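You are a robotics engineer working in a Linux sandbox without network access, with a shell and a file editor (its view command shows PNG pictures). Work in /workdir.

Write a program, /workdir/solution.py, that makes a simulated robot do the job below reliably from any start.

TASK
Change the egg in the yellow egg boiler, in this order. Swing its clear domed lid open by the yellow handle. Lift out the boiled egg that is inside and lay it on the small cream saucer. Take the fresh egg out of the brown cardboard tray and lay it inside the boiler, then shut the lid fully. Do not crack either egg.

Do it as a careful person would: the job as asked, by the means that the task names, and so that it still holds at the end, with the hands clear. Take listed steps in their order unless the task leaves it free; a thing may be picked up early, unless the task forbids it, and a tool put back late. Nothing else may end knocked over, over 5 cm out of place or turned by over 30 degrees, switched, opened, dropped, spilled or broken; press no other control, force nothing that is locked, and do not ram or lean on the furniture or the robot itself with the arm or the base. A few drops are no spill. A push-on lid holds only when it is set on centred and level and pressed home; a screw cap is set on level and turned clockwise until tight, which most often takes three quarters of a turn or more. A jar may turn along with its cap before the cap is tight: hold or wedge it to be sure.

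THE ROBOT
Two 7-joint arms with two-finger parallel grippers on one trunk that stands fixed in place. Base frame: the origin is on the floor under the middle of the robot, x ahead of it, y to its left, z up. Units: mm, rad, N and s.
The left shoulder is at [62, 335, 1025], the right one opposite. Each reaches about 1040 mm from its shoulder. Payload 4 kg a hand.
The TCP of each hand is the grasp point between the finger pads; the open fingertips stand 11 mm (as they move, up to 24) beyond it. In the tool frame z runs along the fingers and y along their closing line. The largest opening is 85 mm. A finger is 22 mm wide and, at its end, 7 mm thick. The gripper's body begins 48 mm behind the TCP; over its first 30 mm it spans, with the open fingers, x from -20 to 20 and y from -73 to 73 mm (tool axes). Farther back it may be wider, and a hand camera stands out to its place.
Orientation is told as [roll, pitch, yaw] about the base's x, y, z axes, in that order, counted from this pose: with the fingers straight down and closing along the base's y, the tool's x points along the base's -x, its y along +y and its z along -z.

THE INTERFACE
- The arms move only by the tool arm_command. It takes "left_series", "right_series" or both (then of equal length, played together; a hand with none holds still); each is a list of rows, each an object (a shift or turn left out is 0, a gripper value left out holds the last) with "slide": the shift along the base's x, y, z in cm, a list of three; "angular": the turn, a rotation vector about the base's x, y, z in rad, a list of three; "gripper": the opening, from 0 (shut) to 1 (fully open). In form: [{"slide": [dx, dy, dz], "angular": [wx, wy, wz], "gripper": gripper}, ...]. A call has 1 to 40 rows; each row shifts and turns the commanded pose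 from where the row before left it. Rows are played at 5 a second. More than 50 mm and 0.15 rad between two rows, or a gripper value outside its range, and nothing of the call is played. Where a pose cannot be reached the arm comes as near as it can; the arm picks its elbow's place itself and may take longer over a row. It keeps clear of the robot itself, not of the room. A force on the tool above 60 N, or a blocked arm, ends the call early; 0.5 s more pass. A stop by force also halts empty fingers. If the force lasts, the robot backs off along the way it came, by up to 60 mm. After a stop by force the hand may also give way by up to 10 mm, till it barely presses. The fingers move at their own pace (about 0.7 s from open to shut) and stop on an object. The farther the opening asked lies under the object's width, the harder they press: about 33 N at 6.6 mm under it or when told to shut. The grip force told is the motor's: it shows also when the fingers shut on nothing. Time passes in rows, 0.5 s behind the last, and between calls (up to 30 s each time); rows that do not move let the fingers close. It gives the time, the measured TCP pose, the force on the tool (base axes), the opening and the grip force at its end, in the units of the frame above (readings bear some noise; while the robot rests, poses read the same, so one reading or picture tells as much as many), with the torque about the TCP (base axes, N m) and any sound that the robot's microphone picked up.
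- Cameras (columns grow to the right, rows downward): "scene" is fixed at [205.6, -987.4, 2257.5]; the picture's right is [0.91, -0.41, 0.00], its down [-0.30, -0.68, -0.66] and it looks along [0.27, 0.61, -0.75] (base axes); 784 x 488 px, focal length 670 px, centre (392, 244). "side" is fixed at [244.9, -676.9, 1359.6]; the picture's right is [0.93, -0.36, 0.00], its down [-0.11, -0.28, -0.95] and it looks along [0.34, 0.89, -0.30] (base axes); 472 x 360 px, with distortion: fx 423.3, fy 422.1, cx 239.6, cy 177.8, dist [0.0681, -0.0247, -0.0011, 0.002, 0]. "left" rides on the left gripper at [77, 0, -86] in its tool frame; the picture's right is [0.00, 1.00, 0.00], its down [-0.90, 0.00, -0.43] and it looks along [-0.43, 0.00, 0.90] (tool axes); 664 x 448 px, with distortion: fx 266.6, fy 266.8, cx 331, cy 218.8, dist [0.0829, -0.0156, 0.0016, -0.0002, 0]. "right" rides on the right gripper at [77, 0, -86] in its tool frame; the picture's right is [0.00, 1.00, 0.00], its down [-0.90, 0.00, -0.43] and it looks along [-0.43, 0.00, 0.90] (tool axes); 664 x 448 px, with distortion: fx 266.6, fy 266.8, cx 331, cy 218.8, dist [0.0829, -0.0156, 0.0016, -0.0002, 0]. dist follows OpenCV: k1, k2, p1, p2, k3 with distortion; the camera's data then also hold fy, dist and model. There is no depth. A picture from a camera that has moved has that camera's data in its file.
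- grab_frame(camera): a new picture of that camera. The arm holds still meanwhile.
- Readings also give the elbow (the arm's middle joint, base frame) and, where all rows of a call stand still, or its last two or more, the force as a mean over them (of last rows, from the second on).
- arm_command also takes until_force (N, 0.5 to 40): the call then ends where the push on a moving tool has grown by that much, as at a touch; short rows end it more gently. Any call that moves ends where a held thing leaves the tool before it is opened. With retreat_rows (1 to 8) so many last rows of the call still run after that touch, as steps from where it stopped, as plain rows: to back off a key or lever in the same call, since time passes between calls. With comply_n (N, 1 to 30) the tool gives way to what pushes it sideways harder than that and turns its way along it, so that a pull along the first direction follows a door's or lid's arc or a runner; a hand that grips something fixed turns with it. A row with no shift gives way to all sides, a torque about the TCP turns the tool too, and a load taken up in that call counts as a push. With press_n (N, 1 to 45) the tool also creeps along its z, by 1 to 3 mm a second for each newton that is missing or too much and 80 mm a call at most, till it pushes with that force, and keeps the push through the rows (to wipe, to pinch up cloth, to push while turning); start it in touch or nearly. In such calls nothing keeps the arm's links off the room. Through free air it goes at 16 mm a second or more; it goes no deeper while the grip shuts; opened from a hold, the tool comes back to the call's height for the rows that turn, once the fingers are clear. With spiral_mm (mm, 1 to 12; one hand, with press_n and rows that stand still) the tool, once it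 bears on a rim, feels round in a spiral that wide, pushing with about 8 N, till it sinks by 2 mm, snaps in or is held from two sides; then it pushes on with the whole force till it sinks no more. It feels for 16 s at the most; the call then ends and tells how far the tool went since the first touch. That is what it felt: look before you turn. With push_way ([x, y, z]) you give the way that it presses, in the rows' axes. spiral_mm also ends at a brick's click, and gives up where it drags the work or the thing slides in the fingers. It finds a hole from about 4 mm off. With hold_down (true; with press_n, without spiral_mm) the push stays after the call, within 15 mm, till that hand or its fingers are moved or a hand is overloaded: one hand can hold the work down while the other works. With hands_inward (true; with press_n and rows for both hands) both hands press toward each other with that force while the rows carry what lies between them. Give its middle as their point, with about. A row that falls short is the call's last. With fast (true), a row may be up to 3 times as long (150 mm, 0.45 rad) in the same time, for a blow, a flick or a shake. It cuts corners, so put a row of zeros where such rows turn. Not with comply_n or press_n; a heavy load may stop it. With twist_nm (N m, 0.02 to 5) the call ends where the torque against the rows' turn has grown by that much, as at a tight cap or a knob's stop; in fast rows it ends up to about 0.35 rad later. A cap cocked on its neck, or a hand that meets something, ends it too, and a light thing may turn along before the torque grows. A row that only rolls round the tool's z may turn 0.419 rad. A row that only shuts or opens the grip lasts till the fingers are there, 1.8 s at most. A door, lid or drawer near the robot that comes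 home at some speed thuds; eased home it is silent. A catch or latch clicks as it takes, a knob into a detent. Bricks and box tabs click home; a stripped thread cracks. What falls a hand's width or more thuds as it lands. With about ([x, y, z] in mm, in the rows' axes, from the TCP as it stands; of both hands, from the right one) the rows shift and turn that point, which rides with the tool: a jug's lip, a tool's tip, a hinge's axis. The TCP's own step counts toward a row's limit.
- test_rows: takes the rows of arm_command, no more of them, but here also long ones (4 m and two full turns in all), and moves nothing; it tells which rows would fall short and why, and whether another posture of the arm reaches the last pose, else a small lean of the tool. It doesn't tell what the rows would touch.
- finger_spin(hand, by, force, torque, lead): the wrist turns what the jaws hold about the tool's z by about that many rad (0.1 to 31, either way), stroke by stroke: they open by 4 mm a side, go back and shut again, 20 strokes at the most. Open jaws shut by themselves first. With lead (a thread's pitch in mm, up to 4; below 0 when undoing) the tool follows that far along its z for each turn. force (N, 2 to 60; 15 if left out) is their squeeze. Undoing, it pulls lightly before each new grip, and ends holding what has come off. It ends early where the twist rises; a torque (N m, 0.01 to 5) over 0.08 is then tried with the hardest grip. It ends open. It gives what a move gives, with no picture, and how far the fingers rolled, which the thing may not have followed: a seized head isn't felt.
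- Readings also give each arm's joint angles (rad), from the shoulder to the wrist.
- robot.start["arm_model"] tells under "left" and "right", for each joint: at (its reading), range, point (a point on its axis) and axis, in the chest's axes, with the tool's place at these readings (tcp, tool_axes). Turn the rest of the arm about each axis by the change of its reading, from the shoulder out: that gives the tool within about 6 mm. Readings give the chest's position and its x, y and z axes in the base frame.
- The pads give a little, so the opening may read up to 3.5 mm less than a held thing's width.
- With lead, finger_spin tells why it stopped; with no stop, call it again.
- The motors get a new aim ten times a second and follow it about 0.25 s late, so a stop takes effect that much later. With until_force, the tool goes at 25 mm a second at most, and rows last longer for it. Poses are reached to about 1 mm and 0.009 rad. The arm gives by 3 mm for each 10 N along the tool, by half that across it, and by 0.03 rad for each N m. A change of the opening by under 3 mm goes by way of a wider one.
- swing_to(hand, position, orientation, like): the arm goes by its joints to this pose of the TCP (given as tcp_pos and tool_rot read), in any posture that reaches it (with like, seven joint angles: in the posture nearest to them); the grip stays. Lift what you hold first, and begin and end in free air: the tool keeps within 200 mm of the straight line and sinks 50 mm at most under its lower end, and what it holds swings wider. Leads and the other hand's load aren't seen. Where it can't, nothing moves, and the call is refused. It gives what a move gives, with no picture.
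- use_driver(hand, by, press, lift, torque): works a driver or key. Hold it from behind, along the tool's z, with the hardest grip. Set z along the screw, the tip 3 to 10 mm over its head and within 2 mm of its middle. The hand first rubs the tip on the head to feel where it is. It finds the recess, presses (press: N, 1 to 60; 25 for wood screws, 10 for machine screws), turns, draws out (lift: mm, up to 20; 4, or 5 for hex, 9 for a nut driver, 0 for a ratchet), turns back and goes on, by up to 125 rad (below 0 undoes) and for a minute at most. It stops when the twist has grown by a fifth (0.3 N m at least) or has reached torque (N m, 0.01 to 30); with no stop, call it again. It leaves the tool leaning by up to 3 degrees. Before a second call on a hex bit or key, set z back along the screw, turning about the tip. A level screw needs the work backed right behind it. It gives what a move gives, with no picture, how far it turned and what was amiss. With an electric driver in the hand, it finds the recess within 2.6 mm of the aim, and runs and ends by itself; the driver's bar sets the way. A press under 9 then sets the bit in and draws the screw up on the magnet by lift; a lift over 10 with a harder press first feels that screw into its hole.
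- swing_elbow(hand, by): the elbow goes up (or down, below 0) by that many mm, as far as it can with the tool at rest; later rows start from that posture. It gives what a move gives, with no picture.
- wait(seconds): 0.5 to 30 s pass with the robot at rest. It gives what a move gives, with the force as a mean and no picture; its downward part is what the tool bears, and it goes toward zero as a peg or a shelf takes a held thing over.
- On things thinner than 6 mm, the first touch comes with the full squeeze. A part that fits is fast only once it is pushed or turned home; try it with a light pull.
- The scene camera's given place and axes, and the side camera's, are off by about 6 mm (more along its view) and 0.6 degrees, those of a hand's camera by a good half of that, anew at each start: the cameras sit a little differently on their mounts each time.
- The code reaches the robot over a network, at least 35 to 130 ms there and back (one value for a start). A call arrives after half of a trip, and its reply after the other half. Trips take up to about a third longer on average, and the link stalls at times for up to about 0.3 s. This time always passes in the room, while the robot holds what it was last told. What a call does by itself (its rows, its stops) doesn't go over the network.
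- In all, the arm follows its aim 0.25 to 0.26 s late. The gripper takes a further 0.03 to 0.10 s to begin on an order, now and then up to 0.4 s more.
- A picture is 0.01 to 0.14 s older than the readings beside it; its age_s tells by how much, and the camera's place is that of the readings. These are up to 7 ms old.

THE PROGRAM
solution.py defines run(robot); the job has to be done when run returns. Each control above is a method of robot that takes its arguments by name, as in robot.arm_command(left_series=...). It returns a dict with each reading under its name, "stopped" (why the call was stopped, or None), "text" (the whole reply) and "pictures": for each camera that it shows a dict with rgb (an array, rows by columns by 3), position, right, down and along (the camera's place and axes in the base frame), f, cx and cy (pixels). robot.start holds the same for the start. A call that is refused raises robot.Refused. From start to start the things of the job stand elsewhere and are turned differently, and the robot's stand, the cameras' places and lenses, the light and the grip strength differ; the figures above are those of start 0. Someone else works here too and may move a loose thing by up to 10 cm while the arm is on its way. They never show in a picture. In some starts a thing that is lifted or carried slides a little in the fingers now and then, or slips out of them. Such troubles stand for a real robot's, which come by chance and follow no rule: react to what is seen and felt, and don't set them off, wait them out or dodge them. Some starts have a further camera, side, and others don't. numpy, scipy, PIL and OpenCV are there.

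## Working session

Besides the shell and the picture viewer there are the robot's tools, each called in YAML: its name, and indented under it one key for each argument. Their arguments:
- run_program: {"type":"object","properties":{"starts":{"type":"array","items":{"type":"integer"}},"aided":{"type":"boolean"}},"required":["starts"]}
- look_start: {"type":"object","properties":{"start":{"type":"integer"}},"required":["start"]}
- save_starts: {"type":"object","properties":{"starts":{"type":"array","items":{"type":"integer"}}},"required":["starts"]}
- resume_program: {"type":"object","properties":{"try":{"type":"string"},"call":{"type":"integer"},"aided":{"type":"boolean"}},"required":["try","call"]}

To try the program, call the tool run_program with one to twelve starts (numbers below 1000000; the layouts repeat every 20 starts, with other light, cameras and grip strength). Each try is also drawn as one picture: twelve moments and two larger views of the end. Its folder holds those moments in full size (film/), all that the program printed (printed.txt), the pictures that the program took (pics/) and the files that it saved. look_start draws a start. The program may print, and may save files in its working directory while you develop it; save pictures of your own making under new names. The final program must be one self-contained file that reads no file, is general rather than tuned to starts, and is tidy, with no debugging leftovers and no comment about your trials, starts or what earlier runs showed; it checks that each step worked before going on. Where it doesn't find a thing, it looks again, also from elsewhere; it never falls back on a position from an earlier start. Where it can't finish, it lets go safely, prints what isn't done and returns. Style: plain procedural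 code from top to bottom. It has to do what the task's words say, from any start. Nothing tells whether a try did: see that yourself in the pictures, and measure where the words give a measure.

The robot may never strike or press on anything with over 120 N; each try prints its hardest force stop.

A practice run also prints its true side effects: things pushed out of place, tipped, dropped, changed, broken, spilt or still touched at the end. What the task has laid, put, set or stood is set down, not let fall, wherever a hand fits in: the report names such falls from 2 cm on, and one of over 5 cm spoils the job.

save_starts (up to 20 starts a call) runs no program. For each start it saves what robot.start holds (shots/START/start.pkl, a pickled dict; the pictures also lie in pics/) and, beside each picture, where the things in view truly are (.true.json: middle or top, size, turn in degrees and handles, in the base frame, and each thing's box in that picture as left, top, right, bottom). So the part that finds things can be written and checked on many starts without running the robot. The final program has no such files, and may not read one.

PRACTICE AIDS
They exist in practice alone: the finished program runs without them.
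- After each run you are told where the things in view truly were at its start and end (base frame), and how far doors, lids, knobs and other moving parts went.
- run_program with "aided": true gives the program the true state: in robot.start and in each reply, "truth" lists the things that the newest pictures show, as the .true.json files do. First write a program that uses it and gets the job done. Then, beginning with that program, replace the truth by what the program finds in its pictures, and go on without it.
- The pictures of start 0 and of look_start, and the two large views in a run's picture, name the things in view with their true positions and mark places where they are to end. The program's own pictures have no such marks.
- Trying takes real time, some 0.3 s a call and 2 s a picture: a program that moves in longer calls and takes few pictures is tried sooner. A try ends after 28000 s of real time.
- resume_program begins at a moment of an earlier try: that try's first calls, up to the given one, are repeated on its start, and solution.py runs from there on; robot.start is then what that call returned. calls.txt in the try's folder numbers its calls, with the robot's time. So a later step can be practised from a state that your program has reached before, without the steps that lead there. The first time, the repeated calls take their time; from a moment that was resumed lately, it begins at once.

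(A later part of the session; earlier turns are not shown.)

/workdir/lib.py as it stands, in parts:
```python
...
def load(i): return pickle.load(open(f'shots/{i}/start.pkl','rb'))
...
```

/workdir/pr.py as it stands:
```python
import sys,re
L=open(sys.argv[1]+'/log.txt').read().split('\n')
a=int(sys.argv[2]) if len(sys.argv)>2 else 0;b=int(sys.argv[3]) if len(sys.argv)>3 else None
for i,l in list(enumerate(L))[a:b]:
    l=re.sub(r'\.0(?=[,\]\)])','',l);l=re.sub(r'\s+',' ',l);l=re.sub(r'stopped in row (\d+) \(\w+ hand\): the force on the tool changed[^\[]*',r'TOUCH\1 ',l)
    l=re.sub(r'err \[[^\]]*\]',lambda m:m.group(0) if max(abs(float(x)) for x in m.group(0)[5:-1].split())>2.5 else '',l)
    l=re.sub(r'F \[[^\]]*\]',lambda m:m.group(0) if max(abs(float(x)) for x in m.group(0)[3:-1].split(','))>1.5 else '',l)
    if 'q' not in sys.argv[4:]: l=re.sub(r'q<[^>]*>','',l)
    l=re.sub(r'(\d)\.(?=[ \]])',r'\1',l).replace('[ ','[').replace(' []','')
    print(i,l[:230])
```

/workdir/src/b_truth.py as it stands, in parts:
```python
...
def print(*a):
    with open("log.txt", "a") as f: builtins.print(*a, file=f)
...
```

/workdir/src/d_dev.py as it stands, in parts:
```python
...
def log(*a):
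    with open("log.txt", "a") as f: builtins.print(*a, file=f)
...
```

```bash
cd /workdir; python pr.py runs/019_start33 160 215 q | grep -v -E 'open|find|fit' | cut -c1-170; python pr.py runs/019_start34 183 215 q | grep -v -E 'open|find|fit' | cut -c1-170; python - <<'E'
import pickle,numpy as np
s=pickle.load(open('shots/0/start.pkl','rb'));print(s['arm_model']['right']['range'],s['arm_model']['left']['range'])
E
```

```text
160 r draw_from_wall t211 [401 -182 975]   w 56.2 0.1 q<1.2 -0.0 0.7 2.2 0.2 0.6 1.0 elb [65 -333 1447] > 
161 r pick_from_above t213 [423 -179 1002]   w 59.9 0.0 q<0.9 0.3 0.7 1.7 -0.2 1.2 1.6 elb [137 -240 1428] > 
162  LOOK 24 pick_from_above [(89, 662, -59)] [[444, 220, 924], [421, -180, 924]] [[425, 212]] [[420, -180]]
165 r grip_egg t215 [419 -179 976]   w 59.9 0.1 q<0.9 0.3 0.7 1.8 -0.2 1.1 1.6 elb [141 -231 1425] > 
166 r grip_egg t218 [422 -178 936]   w 59.9 0.2 q<0.9 0.4 0.6 1.9 -0.3 1.0 1.6 elb [162 -214 1416] > 
171 r pick_from_above t225 [420 -179 969]   w 41.1 10.8 q<0.9 0.3 0.7 1.8 -0.2 1.1 1.6 elb [144 -232 1426] > 
172 r lay_on_rack t228 [524 -152 945]  F [0.3, 0.3, -1.7] w 41.1 10.7 q<0.9 0.6 0.8 1.5 -0.5 1.2 0.8 elb [229 -144 1365] > 
173 FAULT drop ('lay_on_rack', 1)
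176 r withdraw t237 [525 -152 1100]   w 39.0 0.1 q<1.0 0.3 0.8 1.4 -0.1 1.2 1.3 elb [138 -225 1428] > 
178 r view_boiler t242 [548 -62 1164]   w 85.3 0.0 q<2.0 0.5 1.6 1.8 -0.1 0.5 -0.5 elb [-8 -145 1396] > 
179  LOOK 25 view_boiler [(89, 662, -59)] [[444, 220, 924], [533, -165, 919]] [[425, 212]] [[420, -180]]
183 r move_fresh_egg t244 [399 -160 1130]   w 85.3 0.1 q<2.5 0.3 2.2 1.8 -0.1 1.1 -0.3 elb [-37 -238 1424] > 
184  LOOK 26 move_fresh_egg [(89, 662, -59)] [[444, 220, 924], [533, -165, 919]] [[425, 212]] [[420, -180]]
190 r pick_from_above t249 [531 -164 1001]   w 60.4 0.0 q<2.9 -0.7 2.1 1.4 0.6 1.4 0.0 elb [313 -384 1358] > 
191  LOOK 28 pick_from_above [(89, 662, -59)] [[444, 220, 924], [533, -165, 919]] [[425, 212]] [[420, -180]]
193 r pick_from_above t250 [532 -165 998]   w 60.4 0.0 q<2.9 -0.7 2.1 1.4 0.6 1.4 0.1 elb [316 -390 1354] > 
194  LOOK 29 pick_from_above [(89, 662, -59)] [[444, 220, 924], [533, -165, 919]] [[420, -180]]
197 r grip_egg t252 [532 -164 970]   w 60.4 0.1 q<2.9 -0.7 2.1 1.4 0.6 1.3 0.0 elb [326 -390 1347] > 
198 r grip_egg t255 [533 -164 932]   w 60.4 0.1 q<2.9 -0.8 2.1 1.5 0.7 1.3 -0.0 elb [339 -393 1332] > 
203 r pick_from_above t263 [532 -164 964]   w 40.9 10.7 q<2.9 -0.7 2.1 1.5 0.6 1.3 0.0 elb [326 -394 1347] > 
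204 r lay_on_rack t265 [525 -84 1030]   w 40.9 10.8 q<2.9 -0.6 1.9 1.5 0.8 1.3 0.4 elb [291 -362 1376] > 
205  LOOK 30 lay_on_rack [(89, 662, -59)] [[444, 220, 924], [529, -85, 1018]] [[425, 212]] [[420, -180]]
207 r lay_on_rack t267 [625 -65 1030] err [-16.5 -4.2 1 ]  w 40.9 10.6 q<3.1 -1.0 1.6 1.2 1.3 1.6 0.5 elb [414 -351 1253] > 
208 l let_go t270 [311 341 1280]   w 85.4 0.1 q<-0.9 -0.2 -0.5 1.3 -0.2 1.9 0.3 elb [-4 256 1435] > 
209 r let_go t273 [622 -65 998] err [0.9 -0.1 67.8]  w 40.9 10.6 q<3.0 -1.0 1.6 1.3 1.3 1.6 0.4 elb [416 -356 1242] > TOUCH10 
212 r let_go t278 [609 -66 1046]   w 56.4 0.0 q<3.0 -1.0 1.6 1.2 1.3 1.7 0.5 elb [405 -350 1269] > 
213 
183 r pick_from_above t246 [573 -101 1001]   w 60.4 0.0 q<3.1 -0.8 2.0 1.1 0.7 1.6 -0.2 elb [370 -341 1308] > 
184  LOOK 28 pick_from_above [(87.3, 713, -10)] [[454, 199, 924], [573, -102, 920]] [[434, 193]] [[470, -130]]
187 r grip_egg t248 [573 -102 975]   w 60.4 0.0 q<3.0 -0.9 2.0 1.2 0.8 1.5 -0.2 elb [378 -348 1302] > 
188 r grip_egg t251 [572 -101 935]   w 60.4 0.1 q<3.0 -0.9 2.0 1.3 0.8 1.4 -0.2 elb [387 -355 1289] > 
193 r pick_from_above t259 [573 -101 970]   w 41.3 10.9 q<3.0 -0.9 2.0 1.2 0.8 1.5 -0.2 elb [380 -350 1296] > 
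194 r lay_on_rack t260 [575 -77 1023] err [-2.4 -48.3 -5.8]  w 41.3 11.0 q<3.1 -1.0 1.6 1.1 1.2 1.8 -0.1 elb [412 -345 1252] > 
195 l let_go t264 [310 339 1280]   w 85.2 0.1 q<-0.8 -0.2 -0.5 1.3 -0.2 1.9 0.3 elb [-7 267 1437] > 
196 r let_go t269 [573 -78 936] err [-0.6 -1.1 4.8]  w 41.3 11.5 q<3.0 -1.1 1.6 1.3 1.2 1.6 -0.2 elb [434 -364 1216] > TOUCH25 
199 r let_go t275 [567 -76 985]   w 57.0 0.0 q<3.0 -1.0 1.6 1.3 1.2 1.7 -0.2 elb [420 -356 1241] > 
200 
[[-3.05433, 3.05433], [-2.19911, 2.19911], [-3.05433, 3.05433], [0.03491, 2.53073], [-3.05433, 3.05433], [-2.04204, 2.04204], [-3.05433, 3.05433]] [[-3.05433, 3.05433], [-2.19911, 2.19911], [-3.05433, 3.05433], [0.03491, 2.53073], [-3.05433, 3.05433], [-2.04204, 2.04204], [-3.05433, 3.05433]]
```

```bash
cd /workdir; cat > qs.py <<'E'
import sys,re,glob,numpy as np,collections
np.set_printoptions(precision=1,suppress=True,linewidth=200)
R=collections.defaultdict(list)
for d in sorted(sum((glob.glob(a) for a in sys.argv[1:]),[])):
    last=None;n=0
    for l in open(d+'/log.txt'):
        m=re.match(r'([lr]) (\w+) t.*q<([^e]*) elb \[([^\]]*)\]',l)
        if not m: continue
        if (m[1],m[2])!=last: n+=1;last=(m[1],m[2])
        R[n,m[1],m[2]].append([float(x) for x in (m[3]+' '+m[4]).split()])
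for k,v in R.items():
    v=np.array(v);print(*k,' '.join('%.1f:%.1f'%(a,b) for a,b in zip(v.min(0)[:7],v.max(0)[:7])),'|',' '.join('%d:%d'%(a,b) for a,b in zip(v.min(0)[7:],v.max(0)[7:])))
E
python qs.py 'runs/017*'
```

```text
1 l turn_camera_up 0.5:0.6 0.0:0.1 0.0:0.1 1.0:1.2 -0.0:-0.0 1.9:2.0 0.1:0.2 | 66:105 303:334 1440:1448
2 l park 0.3:0.4 -0.3:-0.2 0.2:0.3 1.5:1.5 0.1:0.1 1.7:1.7 -0.1:-0.1 | -35:-31 365:376 1430:1435
3 r turn_camera_up 0.6:0.7 0.1:0.2 0.0:0.2 1.0:1.2 0.0:0.0 1.9:2.0 0.1:0.2 | 80:117 -325:-285 1438:1446
4 r open_lid 1.0:1.2 0.1:0.1 0.0:0.3 1.5:1.5 0.6:0.6 1.2:1.2 -1.1:-1.1 | 83:91 -293:-289 1442:1445
5 r view_boiler 1.0:1.2 0.2:0.3 0.1:0.4 1.5:1.7 0.8:1.0 0.7:0.9 -1.4:-1.3 | 107:122 -257:-203 1422:1436
6 r swing_from_front 0.5:1.2 0.4:0.8 -0.2:0.5 0.6:1.7 0.4:1.3 0.4:1.3 -1.8:-0.6 | 134:332 -212:-134 1312:1421
7 r view_boiler 1.0:1.2 0.2:0.3 0.0:0.3 1.5:1.7 0.8:1.0 0.8:1.0 -1.5:-1.3 | 105:133 -252:-205 1424:1436
8 r swing_from_side -0.5:0.2 0.1:1.3 -1.1:-0.2 0.1:1.6 -0.8:0.4 0.6:1.4 -0.4:0.9 | 102:468 -488:-319 1124:1445
9 r view_boiler 1.0:1.2 0.2:0.3 0.0:0.3 1.5:1.7 0.9:1.0 0.8:0.9 -1.5:-1.3 | 100:127 -255:-212 1424:1438
10 r park 0.7:1.0 -0.3:-0.3 0.5:0.6 1.5:1.5 0.2:0.3 1.7:1.8 -0.4:-0.2 | -23:-6 -451:-409 1422:1432
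11 l move_boiled_egg 0.4:0.5 -0.1:-0.1 -0.2:-0.2 1.8:1.8 0.3:0.3 1.1:1.1 -0.7:-0.7 | 22:29 352:355 1440:1445
12 l view_boiler 0.6:0.8 0.2:0.4 -0.4:-0.2 1.5:1.7 1.1:1.1 0.9:1.0 -1.5:-1.4 | 125:170 240:288 1420:1439
13 l pick_from_rack 0.6:0.7 0.5:0.6 -0.2:-0.1 1.5:1.8 1.4:1.6 0.6:0.7 -2.0:-1.8 | 222:259 178:219 1364:1393
14 l grip_egg 0.6:0.7 0.5:0.8 -0.2:-0.0 1.4:1.7 1.4:1.7 0.6:0.7 -2.0:-1.7 | 240:300 165:212 1328:1384
15 l pick_from_rack 0.2:0.7 0.4:0.7 -0.7:-0.1 1.4:1.7 0.9:1.6 0.6:1.0 -1.9:-0.8 | 227:288 177:297 1346:1408
16 l lay_on_saucer -0.7:-0.1 -0.2:0.5 -1.3:-1.0 2.0:2.3 0.5:1.2 0.7:1.1 1.3:1.9 | -20:250 301:374 1396:1446
17 l lay_down -0.7:-0.0 0.0:0.6 -1.2:-1.1 2.0:2.4 0.8:1.4 0.7:1.1 1.1:1.6 | 35:277 323:387 1385:1445
18 l withdraw -0.8:-0.2 -0.1:0.4 -1.1:-0.7 1.5:1.8 -0.1:0.5 1.2:1.3 0.7:1.6 | 9:199 304:374 1422:1446
19 l move_boiled_egg -1.1:-0.4 -0.6:-0.2 -1.1:-0.9 1.8:1.8 -0.5:0.1 1.1:1.2 -0.5:0.1 | -44:-8 123:309 1377:1443
20 l park -1.1:-0.4 -0.3:-0.2 -0.6:-0.2 1.5:1.5 -0.2:-0.1 1.7:1.8 0.2:0.4 | -28:-5 226:297 1428:1436
21 r view_boiler 0.9:1.2 0.2:0.3 -0.0:0.3 1.5:1.7 0.9:1.0 0.8:0.9 -1.5:-1.3 | 103:133 -256:-215 1424:1435
22 r move_fresh_egg 0.7:1.0 -0.1:-0.1 0.0:0.3 1.8:1.8 0.3:0.3 1.1:1.2 -0.8:-0.8 | 29:40 -373:-362 1441:1445
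23 r pick_from_above 0.7:0.9 0.3:0.4 0.0:0.4 1.6:1.7 -0.1:-0.0 1.2:1.2 0.8:1.1 | 135:177 -261:-225 1416:1432
24 r grip_egg 0.5:0.7 0.6:0.7 -0.0:0.4 1.2:1.5 -0.4:-0.2 1.4:1.7 1.0:1.2 | 249:295 -234:-177 1348:1380
25 r draw_from_wall 0.4:0.6 0.6:0.7 0.0:0.4 1.1:1.4 -0.3:-0.2 1.5:1.7 1.1:1.3 | 267:311 -237:-186 1342:1371
26 r pick_from_above 0.6:0.9 0.3:0.4 0.0:0.4 1.5:1.7 -0.1:-0.0 1.2:1.2 0.9:1.1 | 146:192 -265:-228 1414:1429
27 r grip_egg 0.6:0.8 0.3:0.5 0.0:0.4 1.6:1.8 -0.2:-0.0 1.0:1.2 0.9:1.2 | 155:213 -259:-210 1403:1424
28 r pick_from_above 0.6:0.8 0.3:0.4 0.0:0.4 1.6:1.7 -0.1:-0.0 1.1:1.2 0.9:1.1 | 160:200 -258:-217 1406:1423
29 r lay_on_rack 0.6:0.9 0.5:0.8 0.1:0.4 0.7:1.3 -0.1:0.2 1.1:1.4 0.8:1.1 | 178:318 -205:-134 1310:1399
30 r lay_down 0.6:0.7 0.7:0.9 0.1:0.4 0.5:1.0 -0.1:0.1 1.2:1.5 0.9:1.1 | 281:344 -175:-122 1280:1336
31 r withdraw 0.7:0.9 0.5:0.6 0.0:0.4 0.9:1.1 -0.0:0.2 1.4:1.4 0.8:1.0 | 188:233 -209:-159 1380:1402
32 r view_boiler 1.5:1.8 0.3:0.4 0.9:1.3 1.5:1.7 0.3:0.7 0.6:0.7 -1.2:-0.9 | 27:76 -203:-158 1406:1424
33 r swing_from_side -0.3:1.0 0.1:1.3 -0.5:0.7 0.1:1.6 -1.5:0.1 0.6:1.4 -0.2:2.1 | 88:466 -414:-282 1131:1445
34 r view_boiler 1.6:1.9 0.3:0.5 0.9:1.3 1.5:1.7 0.2:0.7 0.6:0.7 -1.2:-0.8 | 21:60 -205:-133 1395:1429
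35 r press_lid 0.9:1.2 0.5:0.7 0.5:0.9 0.9:1.3 -0.2:0.1 0.9:1.1 -0.7:-0.4 | 160:213 -174:-118 1357:1395
36 r view_boiler 1.6:1.9 0.3:0.5 0.8:1.4 1.5:1.7 0.2:0.7 0.6:0.7 -1.2:-0.8 | 19:62 -212:-132 1397:1428
37 r park 1.6:2.4 -0.5:0.3 0.7:2.8 1.5:1.5 -0.2:0.5 1.8:1.9 -0.8:0.4 | -9:79 -546:-238 1387:1428
```

```bash
cd /workdir; ls; wc src/*; cat src/a_base.py
```

```text
ev.py
geo.py
head.py
kin.py
lg.py
lib.py
mk.sh
mont.py
opt1.py
opt2.py
opt3.py
opt4.py
opt5.py
ov.py
pics
pr.py
qs.py
runs
shots
sm.py
solution.py
src
start0
t.py
tmp
  159   729  5519 src/a_base.py
  292  1853 14945 src/b_see.py
   46   355  2890 src/b_truth.py
  392  2064 17634 src/c_steps.py
   42   348  2628 src/d_dev.py
   11    66   556 src/e_fault.py
  201   976  9327 src/old_steps.py
 1143  6391 53499 total
"""Change the egg in the egg boiler.

The right hand swings the lid open by its handle, the left hand lays the boiled egg on
the saucer, the right hand lays the fresh egg on the boiler's rack and shuts the lid.
Everything is found with the hand cameras. Lengths are in mm, in the base frame.
"""
import cv2
import numpy as np
from scipy.ndimage import map_coordinates
from scipy.optimize import least_squares
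from scipy.spatial.transform import Rotation

# The robot.
SHOULDER = {"left": np.array([62.0, 335.0, 1025.0]), "right": np.array([62.0, -335.0, 1025.0])}
WRIST_TO_TCP = 309.5
WRIST_REACH = 729.0
FULL_OPENING = 85.0
# Edges of a fingertip as the hand camera sees them, from the middle of the pad's end: start, end, way out.
FINGERTIP_EDGES = [
    ((9, 1, 0), (9, 6, 0), (1, 0, 1)),
    ((7, 0, 0), (-7, 0, 0), (0, -1, 0)),
    ((9, 7.3, -2), (9, 7.3, -9), (0, 1, 0)),
    ((-10, 0, -4), (-10, 0, -20), (0, -1, 0)),
]
UP = np.array([0.0, 0.0, 1.0])

# The things. Heights count from the floor.
COUNTER_Z = 900.0
POT_INNER_RADIUS = 79.0
POT_RIM_Z = COUNTER_Z + 75
HINGE = np.array([94.0, 0.0, COUNTER_Z + 80])
SWITCH = np.array([-111.0, 0.0, COUNTER_Z + 16])
EGG_ON_RACK_Z = COUNTER_Z + 82
EGG_RADIUS = 21.5
EGG_HALF_LENGTH = 28.5
TRAY_HALF = np.array([80.0, 55.0])
TRAY_RIM_Z = COUNTER_Z + 30
EGG_LYING_Z = COUNTER_Z + 23.5
SAUCER_LINE_RADIUS = 63.3
SAUCER_LINE_Z = COUNTER_Z + 18
SAUCER_FLOOR_Z = COUNTER_Z + 5

ATTEMPTS = 5

readings = {}
seen = {}
counter_tint = {}
camera_offset = {"left": np.zeros(3), "right": np.zeros(3)}
offset_quality = {"left": 0.6, "right": 0.6}


class Unfinished(Exception):
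    """The job cannot go on."""


# ---------------------------------------------------------------- geometry

def unit(v):
    return np.asarray(v, float) / np.linalg.norm(v)


def turn(axis, degrees):
    return Rotation.from_euler(axis, degrees, degrees=True).as_matrix()


def heading(degrees):
    return turn("z", degrees)[:, 0]


def azimuth(v):
    return np.degrees(np.arctan2(v[1], v[0]))


def tool_axes(along, closing):
    """The tool's axes for fingers that point one way and close along another."""
    z = unit(along)
    y = unit(closing - z * (closing @ z))
    return np.column_stack([np.cross(y, z), y, z])


def leaning(pitch, yaw=0.0, roll=0.0):
    """Fingers leaning from straight down toward the heading yaw; at roll 0 the camera is on top."""
    return turn("z", yaw) @ turn("y", -pitch) @ np.diag([1.0, -1.0, -1.0]) @ turn("z", roll)


def tip_beyond_tcp(opening):
    """How far the fingertips stand beyond the TCP; they travel on an arc."""
    return np.sqrt(57.5 ** 2 - (opening / 2 - 5.7) ** 2) - 33


def apart(a, b):
    """The level distance between two places."""
    return np.linalg.norm(np.asarray(a)[..., :2] - np.asarray(b)[..., :2], axis=-1)


def backed(pose, distance):
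    return pose[0] - distance * pose[1][:, 2], pose[1]


def shifted(pose, by):
    return pose[0] + by, pose[1]


# ---------------------------------------------------------------- moving

def tool_pose(hand):
    axes = Rotation.from_euler("xyz", readings[hand + "_tool_rot"]).as_matrix()
    return np.array(readings[hand + "_tcp_pos"], float), axes @ np.diag([-1.0, 1.0, -1.0])


def move(robot, hand, poses, step=40.0, opening=None, touch=None):
    """Go through the poses in straight lines and come to rest. Tells whether the last one was reached."""
    place, axes = tool_pose(hand)
    rows = []
    for next_place, next_axes in poses:
        slide = next_place - place
        twist = Rotation.from_matrix(next_axes @ axes.T).as_rotvec()
        count = int(max(np.linalg.norm(slide) / step, np.linalg.norm(twist) / 0.14)) + 1
        row = {"slide": (slide / count / 10).tolist(), "angular": (twist / count).tolist()}
        if opening is not None:
            row["gripper"] = float(opening / FULL_OPENING)
        rows += [row] * count
        place, axes = next_place, next_axes
    rows += [{"slide": [0.0, 0.0, 0.0]}] * 2
    options = {} if touch is None else {"until_force": touch}
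    for first in range(0, len(rows), 40):
        readings.update(robot.arm_command(**{hand + "_series": rows[first:first + 40]}, **options))
        if readings["stopped"]:
            return False
    return np.linalg.norm(tool_pose(hand)[0] - place) < 10


def holds_egg(hand):
    return readings[hand + "_gripper_force"] > 1.5 and 34 < readings[hand + "_width"] < 62


def travel(robot, hand, poses, step=40.0, opening=None):
    """A move through free air. It has to arrive, unless it ends because an egg leaves the fingers."""
    held = holds_egg(hand)
    if not move(robot, hand, poses, step, opening) and holds_egg(hand) == held:
        raise Unfinished(f"the {hand} arm fell short of a pose ({readings['stopped']})")


def set_opening(robot, hand, opening):
    rows = [{"gripper": float(opening / FULL_OPENING)}] * 3
    readings.update(robot.arm_command(**{hand + "_series": rows}))


def park(robot, hand):
    side = 1 if hand == "left" else -1
    travel(robot, hand, [(np.array([320.0, side * 340.0, 1230.0]), leaning(10))], opening=FULL_OPENING)


def turn_camera_up(robot, hand):
    """Roll the hand from camera-below to camera-on-top, the way that the last joint has room for."""
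    place, axes = tool_pose(hand)
    model = robot.start["arm_model"][hand]
    way = -np.sign(readings[hand + "_joint angles"][6] * np.dot(model["axis"][6], model["tool_axes"][2]))
    travel(robot, hand, [(place, axes @ turn("z", way * 70)), (place, axes @ turn("z", way * 140))])
```

```bash
cd /workdir; cat src/b_see.py
```

```text
# ---------------------------------------------------------------- pictures

def project(picture, points):
    """Pixel places of points; far outside the picture for those that the camera cannot see."""
    q = (np.asarray(points, float) - picture["position"]) @ picture["axes"].T
    depth = np.maximum(q[..., 2], 1e-3)
    x, y = np.clip(q[..., 0] / depth, -1.9, 1.9), np.clip(q[..., 1] / depth, -1.3, 1.3)
    k1, k2, p1, p2, k3 = picture["dist"]
    r2 = x * x + y * y
    radial = 1 + r2 * (k1 + r2 * (k2 + r2 * k3))
    column = x * radial + 2 * p1 * x * y + p2 * (r2 + 2 * x * x)
    row = y * radial + 2 * p2 * x * y + p1 * (r2 + 2 * y * y)
    pixels = np.stack([column * picture["f"] + picture["cx"], row * picture["fy"] + picture["cy"]], -1)
    return np.where((q[..., 2:] > 10) & (r2[..., None] < 3.4), pixels, -1000.0)


def sample(image, pixels):
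    """The image's values at these places, NaN outside it."""
    return map_coordinates(image, [pixels[..., 1], pixels[..., 0]], order=1, cval=np.nan)


def describe(shot, hand):
    """A picture with its camera's corrected place and with maps of the colours that matter."""
    logs = np.log(cv2.GaussianBlur(shot["rgb"].astype(np.float32), (0, 0), 0.7) + 8)
    light = logs[..., 1]
    red, blue = logs[..., 0] - light, logs[..., 2] - light
    if hand not in counter_tint:
        lit = light > np.log(70)
        counter_tint[hand] = np.median(red[lit]), np.median(blue[lit])
    red, blue = red - counter_tint[hand][0], blue - counter_tint[hand][1]
    shade = light - np.percentile(light, 80)
    axes = np.array([shot["right"], shot["down"], shot["along"]], float)
    return {
        "position": np.array(shot["position"]) + camera_offset[hand] @ axes, "axes": axes,
        "f": shot["f"], "fy": shot.get("fy", shot["f"]), "cx": shot["cx"], "cy": shot["cy"],
        "dist": shot.get("dist", np.zeros(5)), "light": light, "blue": blue,
        "yellow": np.clip(0.1 - blue - np.abs(red), 0, 1) / 0.4,
        "cream": ((np.maximum(np.abs(red), np.abs(blue)) < 0.2) & (light > np.log(65))).astype(np.float32),
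        "scarlet": np.clip((red + np.minimum(blue, 0) - 0.3) / 0.3, 0, 1),
        "brown": np.clip(np.minimum(np.minimum(red, -blue), blue + 3 * red) / 0.17, 0, 1),
        "shell": np.clip(np.min([red - 0.05, 1.6 * (red + blue), 0.7 - red, 0.6 * (shade + 1.5)], axis=0) / 0.17, 0, 1),
    }


def from_above(picture, image, centre, height, reach, cell):
    """The image laid onto a level plane, with the x and y of each cell."""
    steps = np.arange(-reach, reach + cell, cell)
    grid = np.stack(np.meshgrid(centre[0] + steps, centre[1] + steps, [height], indexing="ij"), -1)[:, :, 0]
    return sample(image, project(picture, grid)).astype(np.float32), grid[..., :2]


def band(inner, outer, cell):
    """A filter that takes the mean over a ring."""
    steps = np.arange(-45, 46) * cell
    radius = np.hypot(*np.meshgrid(steps, steps))
    ring = np.clip((np.minimum(radius - inner, outer - radius)) / cell + 0.5, 0, 1)
    return (ring / ring.sum()).astype(np.float32)


def filtered(image, kernel):
    return cv2.filter2D(np.nan_to_num(image), -1, kernel, borderType=cv2.BORDER_CONSTANT)


def peak(score, grid):
    best = np.unravel_index(np.argmax(score), score.shape)
    return grid[best], float(score[best])


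def circle(radius, height, count=60):
    angles = np.linspace(0, 2 * np.pi, count, endpoint=False)
    return np.column_stack([radius * np.cos(angles), radius * np.sin(angles), np.full(count, height)])


def fit_outline(picture, image, outline, guess, slack, reaches, contrast=0.25):
    """Move a model until its outline lies on the edges where the image's value falls.

    outline(values) gives points on the outline and, for each, a point just outside it. slack tells
    how far each value may be from its guess. Gives the values, and for each point whether it found an edge.
    """
    guess = np.array(guess, float)
    values = guess
    for reach in reaches:
        on, outside = (project(picture, points) for points in outline(values))
        normals = (outside - on) / np.maximum(np.linalg.norm(outside - on, axis=1, keepdims=True), 1e-6)
        steps = np.arange(-reach - 2, reach + 2.1, 0.25)
        profiles = sample(image, on[:, None] + steps[:, None] * normals[:, None])
        falls = np.nan_to_num(profiles[:, :-16] + profiles[:, 4:-12] - profiles[:, 12:-4] - profiles[:, 16:]) / 2
        best = np.argmax(falls * (1 - 0.4 * (steps[8:-8] / reach) ** 2), axis=1)
        clear = falls[np.arange(len(on)), best] > contrast
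        edges = on + steps[8:-8][best, None] * normals

        def misses(trial):
            return np.sum((project(picture, outline(trial)[0]) - edges) * normals, axis=1)

        values = least_squares(lambda trial: np.append(misses(trial)[clear], (trial - guess) / slack),
                               values, loss="soft_l1", f_scale=0.7, x_scale=slack, max_nfev=12).x
    return values, clear & (np.abs(misses(values)) < 0.6 * reach)


def fingertip_offset(picture, hand_pose, opening):
    """How far the camera sits from its given place, from where the open fingertips appear."""
    place, axes = hand_pose
    along = np.linspace(0, 1, 8)[:, None]
    on, outside = [], []
    for start, end, out in FINGERTIP_EDGES:
        points = np.array(start) + along * np.subtract(end, start) + [0, opening / 2, tip_beyond_tcp(opening)]
        for side in ([1, 1, 1], [1, -1, 1]):
            on.append(points * side)
            outside.append((points + out) * side)
    on, outside = (np.vstack(points) @ axes.T + place for points in (on, outside))

    def outline(offset):
        return on - offset @ picture["axes"], outside - offset @ picture["axes"]

    dark = np.clip(np.log(np.median(np.exp(picture["light"]))) - picture["light"], 0, 0.6) / 0.6
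    trials = np.mgrid[-12:12.1:1.0, -12:12.1:1.0, -16:16.1:2.0].reshape(3, -1).T
    moved = (trials @ picture["axes"])[:, None]
    inner, outer = (sample(dark, project(picture, points[::3] - moved)) for points in (2 * on - outside, outside))
    guess = trials[np.argmax(np.nan_to_num(inner - outer).sum(axis=1))]
    offset, matched = fit_outline(picture, -np.exp(picture["light"]) / 100, outline, guess, np.full(3, 10.0), (4, 3))
    return offset, matched.mean()


def look(robot, hand):
    """A new picture. Open fingers in it serve to correct the camera's place."""
    shot = robot.grab_frame(camera=hand)["pictures"][hand]
    opening = readings[hand + "_width"]
    if opening > FULL_OPENING - 2 and offset_quality[hand] < 0.9:
        change, quality = fingertip_offset(describe(shot, hand), tool_pose(hand), opening)
        if quality > offset_quality[hand]:
            camera_offset[hand], offset_quality[hand] = camera_offset[hand] + change, quality
    return describe(shot, hand)


# ---------------------------------------------------------------- finding the things

def boiler_points(boiler, points):
    """From the boiler's frame (origin under the pot's middle, x toward the hinge) to the base frame."""
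    return np.asarray(points, float) @ turn("z", boiler["yaw"]).T + np.append(boiler["centre"], 0)


def lid_points(boiler, angle, points):
    """From the lid's frame (forward from the hinge, left, up) to the base frame."""
    return boiler_points(boiler, (np.asarray(points, float) * [-1, 1, 1]) @ turn("y", angle).T + HINGE)


def handle_line():
    bend = np.radians([15, 45, 75])
    half = [(25, h) for h in range(66, 83, 4)] + list(zip(17 + 8 * np.cos(bend), 83 + 8 * np.sin(bend)))
    half += [(y, 91) for y in range(14, 0, -4)]
    return np.array([(115, -y, h) for y, h in half] + [(115, y, h) for y, h in half[::-1]], float)


def tube_outline(line, radius, eye):
    sideways = np.cross(np.gradient(line, axis=0), line - eye)
    sideways /= np.linalg.norm(sideways, axis=1, keepdims=True)
    line, sideways = np.vstack([line, line]), np.vstack([sideways, -sideways])
    return line + radius * sideways, line + (radius + 1) * sideways


def find_pot(picture):
    """The middle of the boiler's yellow rim, or None."""
    yellow, grid = from_above(picture, picture["yellow"], picture["position"], POT_RIM_Z, 520, 2.0)
    ring = band(79, 85, 2.0) - 0.6 * band(68, 76, 2.0) - 0.4 * band(88, 91, 2.0)
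    centre, score = peak(filtered(np.minimum(yellow, 0.6) / 0.6, ring), grid)

    def outline(at):
        return circle(POT_INNER_RADIUS, POT_RIM_Z) + np.append(at, 0), circle(POT_INNER_RADIUS - 1, POT_RIM_Z) + np.append(at, 0)

    centre, matched = fit_outline(picture, picture["yellow"], outline, centre, np.full(2, 10.0), (5, 3))
    picture["q"] = score, matched.mean()
    return centre if score > 0.3 and matched.mean() > 0.4 else None


def fit_boiler(picture, boiler):
    """The boiler's place, turn and lid angle, refined on its rim and handle; None if the handle is not there."""
    def as_boiler(values):
        return {"centre": values[:2], "yaw": values[2], "angle": values[3]}

    def outline(values):
        trial = as_boiler(values)
        on, outside = tube_outline(lid_points(trial, values[3], handle_line()), 5.2, picture["position"])
        return (np.vstack([on, boiler_points(trial, circle(POT_INNER_RADIUS, POT_RIM_Z))]),
                np.vstack([outside, boiler_points(trial, circle(POT_INNER_RADIUS - 1, POT_RIM_Z))]))

    guess = [*boiler["centre"], boiler["yaw"], boiler["angle"]]
    values, matched = fit_outline(picture, picture["yellow"], outline, guess, np.array([1.5, 1.5, 1.0, 3.0]), (6, 4, 3))
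    picture["q"] = matched[:-60].mean(), matched[-60:].mean()
    return as_boiler(values) if matched[:-60].mean() > 0.5 else None


def handle_showing(picture, boiler):
    """The share of the handle that is yellow in the picture where the model has it."""
    return np.mean(sample(picture["yellow"], project(picture, lid_points(boiler, boiler["angle"], handle_line()))) > 0.6)


def find_handle(picture, boiler):
    """The boiler refined from close by, where little but its handle shows, or None."""
    angles = boiler["angle"] + np.arange(-12, 12.1, 0.5)
    showing = np.array([handle_showing(picture, dict(boiler, angle=angle)) for angle in angles])
    return fit_boiler(picture, dict(boiler, angle=np.mean(angles[showing >= 0.8 * showing.max()])))


def find_boiler(picture):
    """The boiler's place, turn and lid angle, or None."""
    centre = find_pot(picture)
    if centre is None:
        return None
    yellow = cv2.GaussianBlur(picture["yellow"], (0, 0), 1.5)
    scarlet = cv2.GaussianBlur(picture["scarlet"], (0, 0), 2.0)
    lid_angles = np.arange(0, 101, 1.5)
    upright = {"centre": np.zeros(2), "yaw": 0.0}
    beside = [[0, 0, 0], [11, 0, 0], [-11, 0, 0], [0, 0, 12]]
    handles = np.array([lid_points(upright, angle, handle_line() + np.array(beside)[:, None]) for angle in lid_angles])
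    best_score, best = -1.0, None
    for yaw in np.arange(-70, 70.1, 1.0):
        trial = {"centre": centre, "yaw": yaw}
        on_handle = np.nan_to_num(sample(yellow, project(picture, boiler_points(trial, handles)))).mean(axis=2)
        scores = on_handle[:, 0] - 0.5 * on_handle[:, 1:].mean(axis=1)
        scores += 0.4 * np.nan_to_num(sample(scarlet, project(picture, boiler_points(trial, [SWITCH]))))
        if scores.max() > best_score:
            best_score, best = scores.max(), dict(trial, angle=lid_angles[np.argmax(scores)])
    return fit_boiler(picture, best)


def find_saucer(picture):
    """The middle of the saucer, by the thin gold line that runs round its cream edge, or None."""
    cell = 1.5
    blue, grid = from_above(picture, picture["blue"], picture["position"], SAUCER_LINE_Z, 450, cell)
    cream, _ = from_above(picture, picture["cream"], picture["position"], SAUCER_LINE_Z, 450, cell)
    line = cv2.morphologyEx(np.nan_to_num(blue), cv2.MORPH_BLACKHAT, np.ones((5, 5), np.uint8))
    line = np.clip(line / 0.05, 0, 1) * filtered(cream, band(-5, 9, cell))
    on_line = band(SAUCER_LINE_RADIUS - 1.5, SAUCER_LINE_RADIUS + 1.5, cell)
    centre, score = peak(filtered(line, on_line - band(SAUCER_LINE_RADIUS - 10, SAUCER_LINE_RADIUS - 5, cell)), grid)
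    picture["q"] = score,
    return centre if score > 0.35 else None


def find_tray(picture):
    """The middle and turn of the brown tray, or None."""
    cell = 2.0
    brown, grid = from_above(picture, picture["brown"], picture["position"], TRAY_RIM_Z, 400, cell)
    steps = np.arange(-55, 56) * cell
    offsets = np.stack(np.meshgrid(steps, steps, indexing="ij"), -1)
    best_score, best = -1.0, None
    for yaw in np.arange(0, 180, 6.0):
        beyond = np.max(np.abs(offsets @ turn("z", yaw)[:2, :2]) - TRAY_HALF, axis=-1)
        inside, around = beyond < 0, (beyond > 0) & (beyond < 14)
        centre, score = peak(filtered(brown, (inside / inside.sum() - around / around.sum()).astype(np.float32)), grid)
        if score > best_score:
            best_score, best = score, {"centre": centre, "yaw": yaw}
    picture["q"] = best_score,
    return best if best_score > 0.45 else None


def egg_outline(centre, axis, taper, eye):
    stretch = EGG_RADIUS * np.eye(3) + (EGG_HALF_LENGTH - EGG_RADIUS) * np.outer(axis, axis)
    view = np.linalg.solve(stretch, eye - centre)
    far = view @ view
    ring = view / far + circle(np.sqrt(1 - 1 / far), 0, 48) @ tool_axes(view, np.array([0.7, 0.7, -0.2])).T
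    lengthwise = (ring @ axis)[:, None]
    ring = (ring - taper * lengthwise * (ring - lengthwise * axis)) @ stretch
    return centre + ring, centre + 1.05 * ring


def find_egg(picture, near, height, reach, not_at=None):
    """The middle and long axis of an egg at this height, within reach of near and away from not_at, or None."""
    cell = 1.5
    shell, grid = from_above(picture, picture["shell"], near, height, reach + 45, cell)
    score = filtered(shell, band(-5, 20, cell) - 0.7 * band(33, 42, cell))
    score[apart(grid, near) > reach] = 0
    if not_at is not None:
        score[apart(grid, not_at) < 80] = 0
    centre, score = peak(score, grid)
    if score < 0.4:
        return None

    def outline(values):
        return egg_outline(values[:3], leaning(values[4], values[3])[:, 2], values[5], picture["position"])

    shell = cv2.GaussianBlur(picture["shell"], (0, 0), 1.2)
    size = picture["f"] * EGG_RADIUS / np.linalg.norm(np.append(centre, height) - picture["position"])
    reaches = np.maximum(np.array([0.35, 0.2, 0.12]) * size, 3)
    slack = np.array([9, 9, 0.3, 40, 1.5, 0.05])
    attitudes = [(0, 20)] * (height == EGG_ON_RACK_Z) + [(yaw, 90) for yaw in (0, 45, 90, 135)]
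    fits = [fit_outline(picture, shell, outline, [*centre, height, *attitude, 0], slack, reaches, 0.15)
            for attitude in attitudes]
    values, matched = max(fits, key=lambda fit: fit[1].mean() + 0.08 * (fit[0][4] < 55))
    picture["q"] = score, matched.mean()
    return {"centre": values[:3], "axis": leaning(values[4], values[3])[:, 2], "k": values[5]} if matched.mean() > 0.45 else None
```

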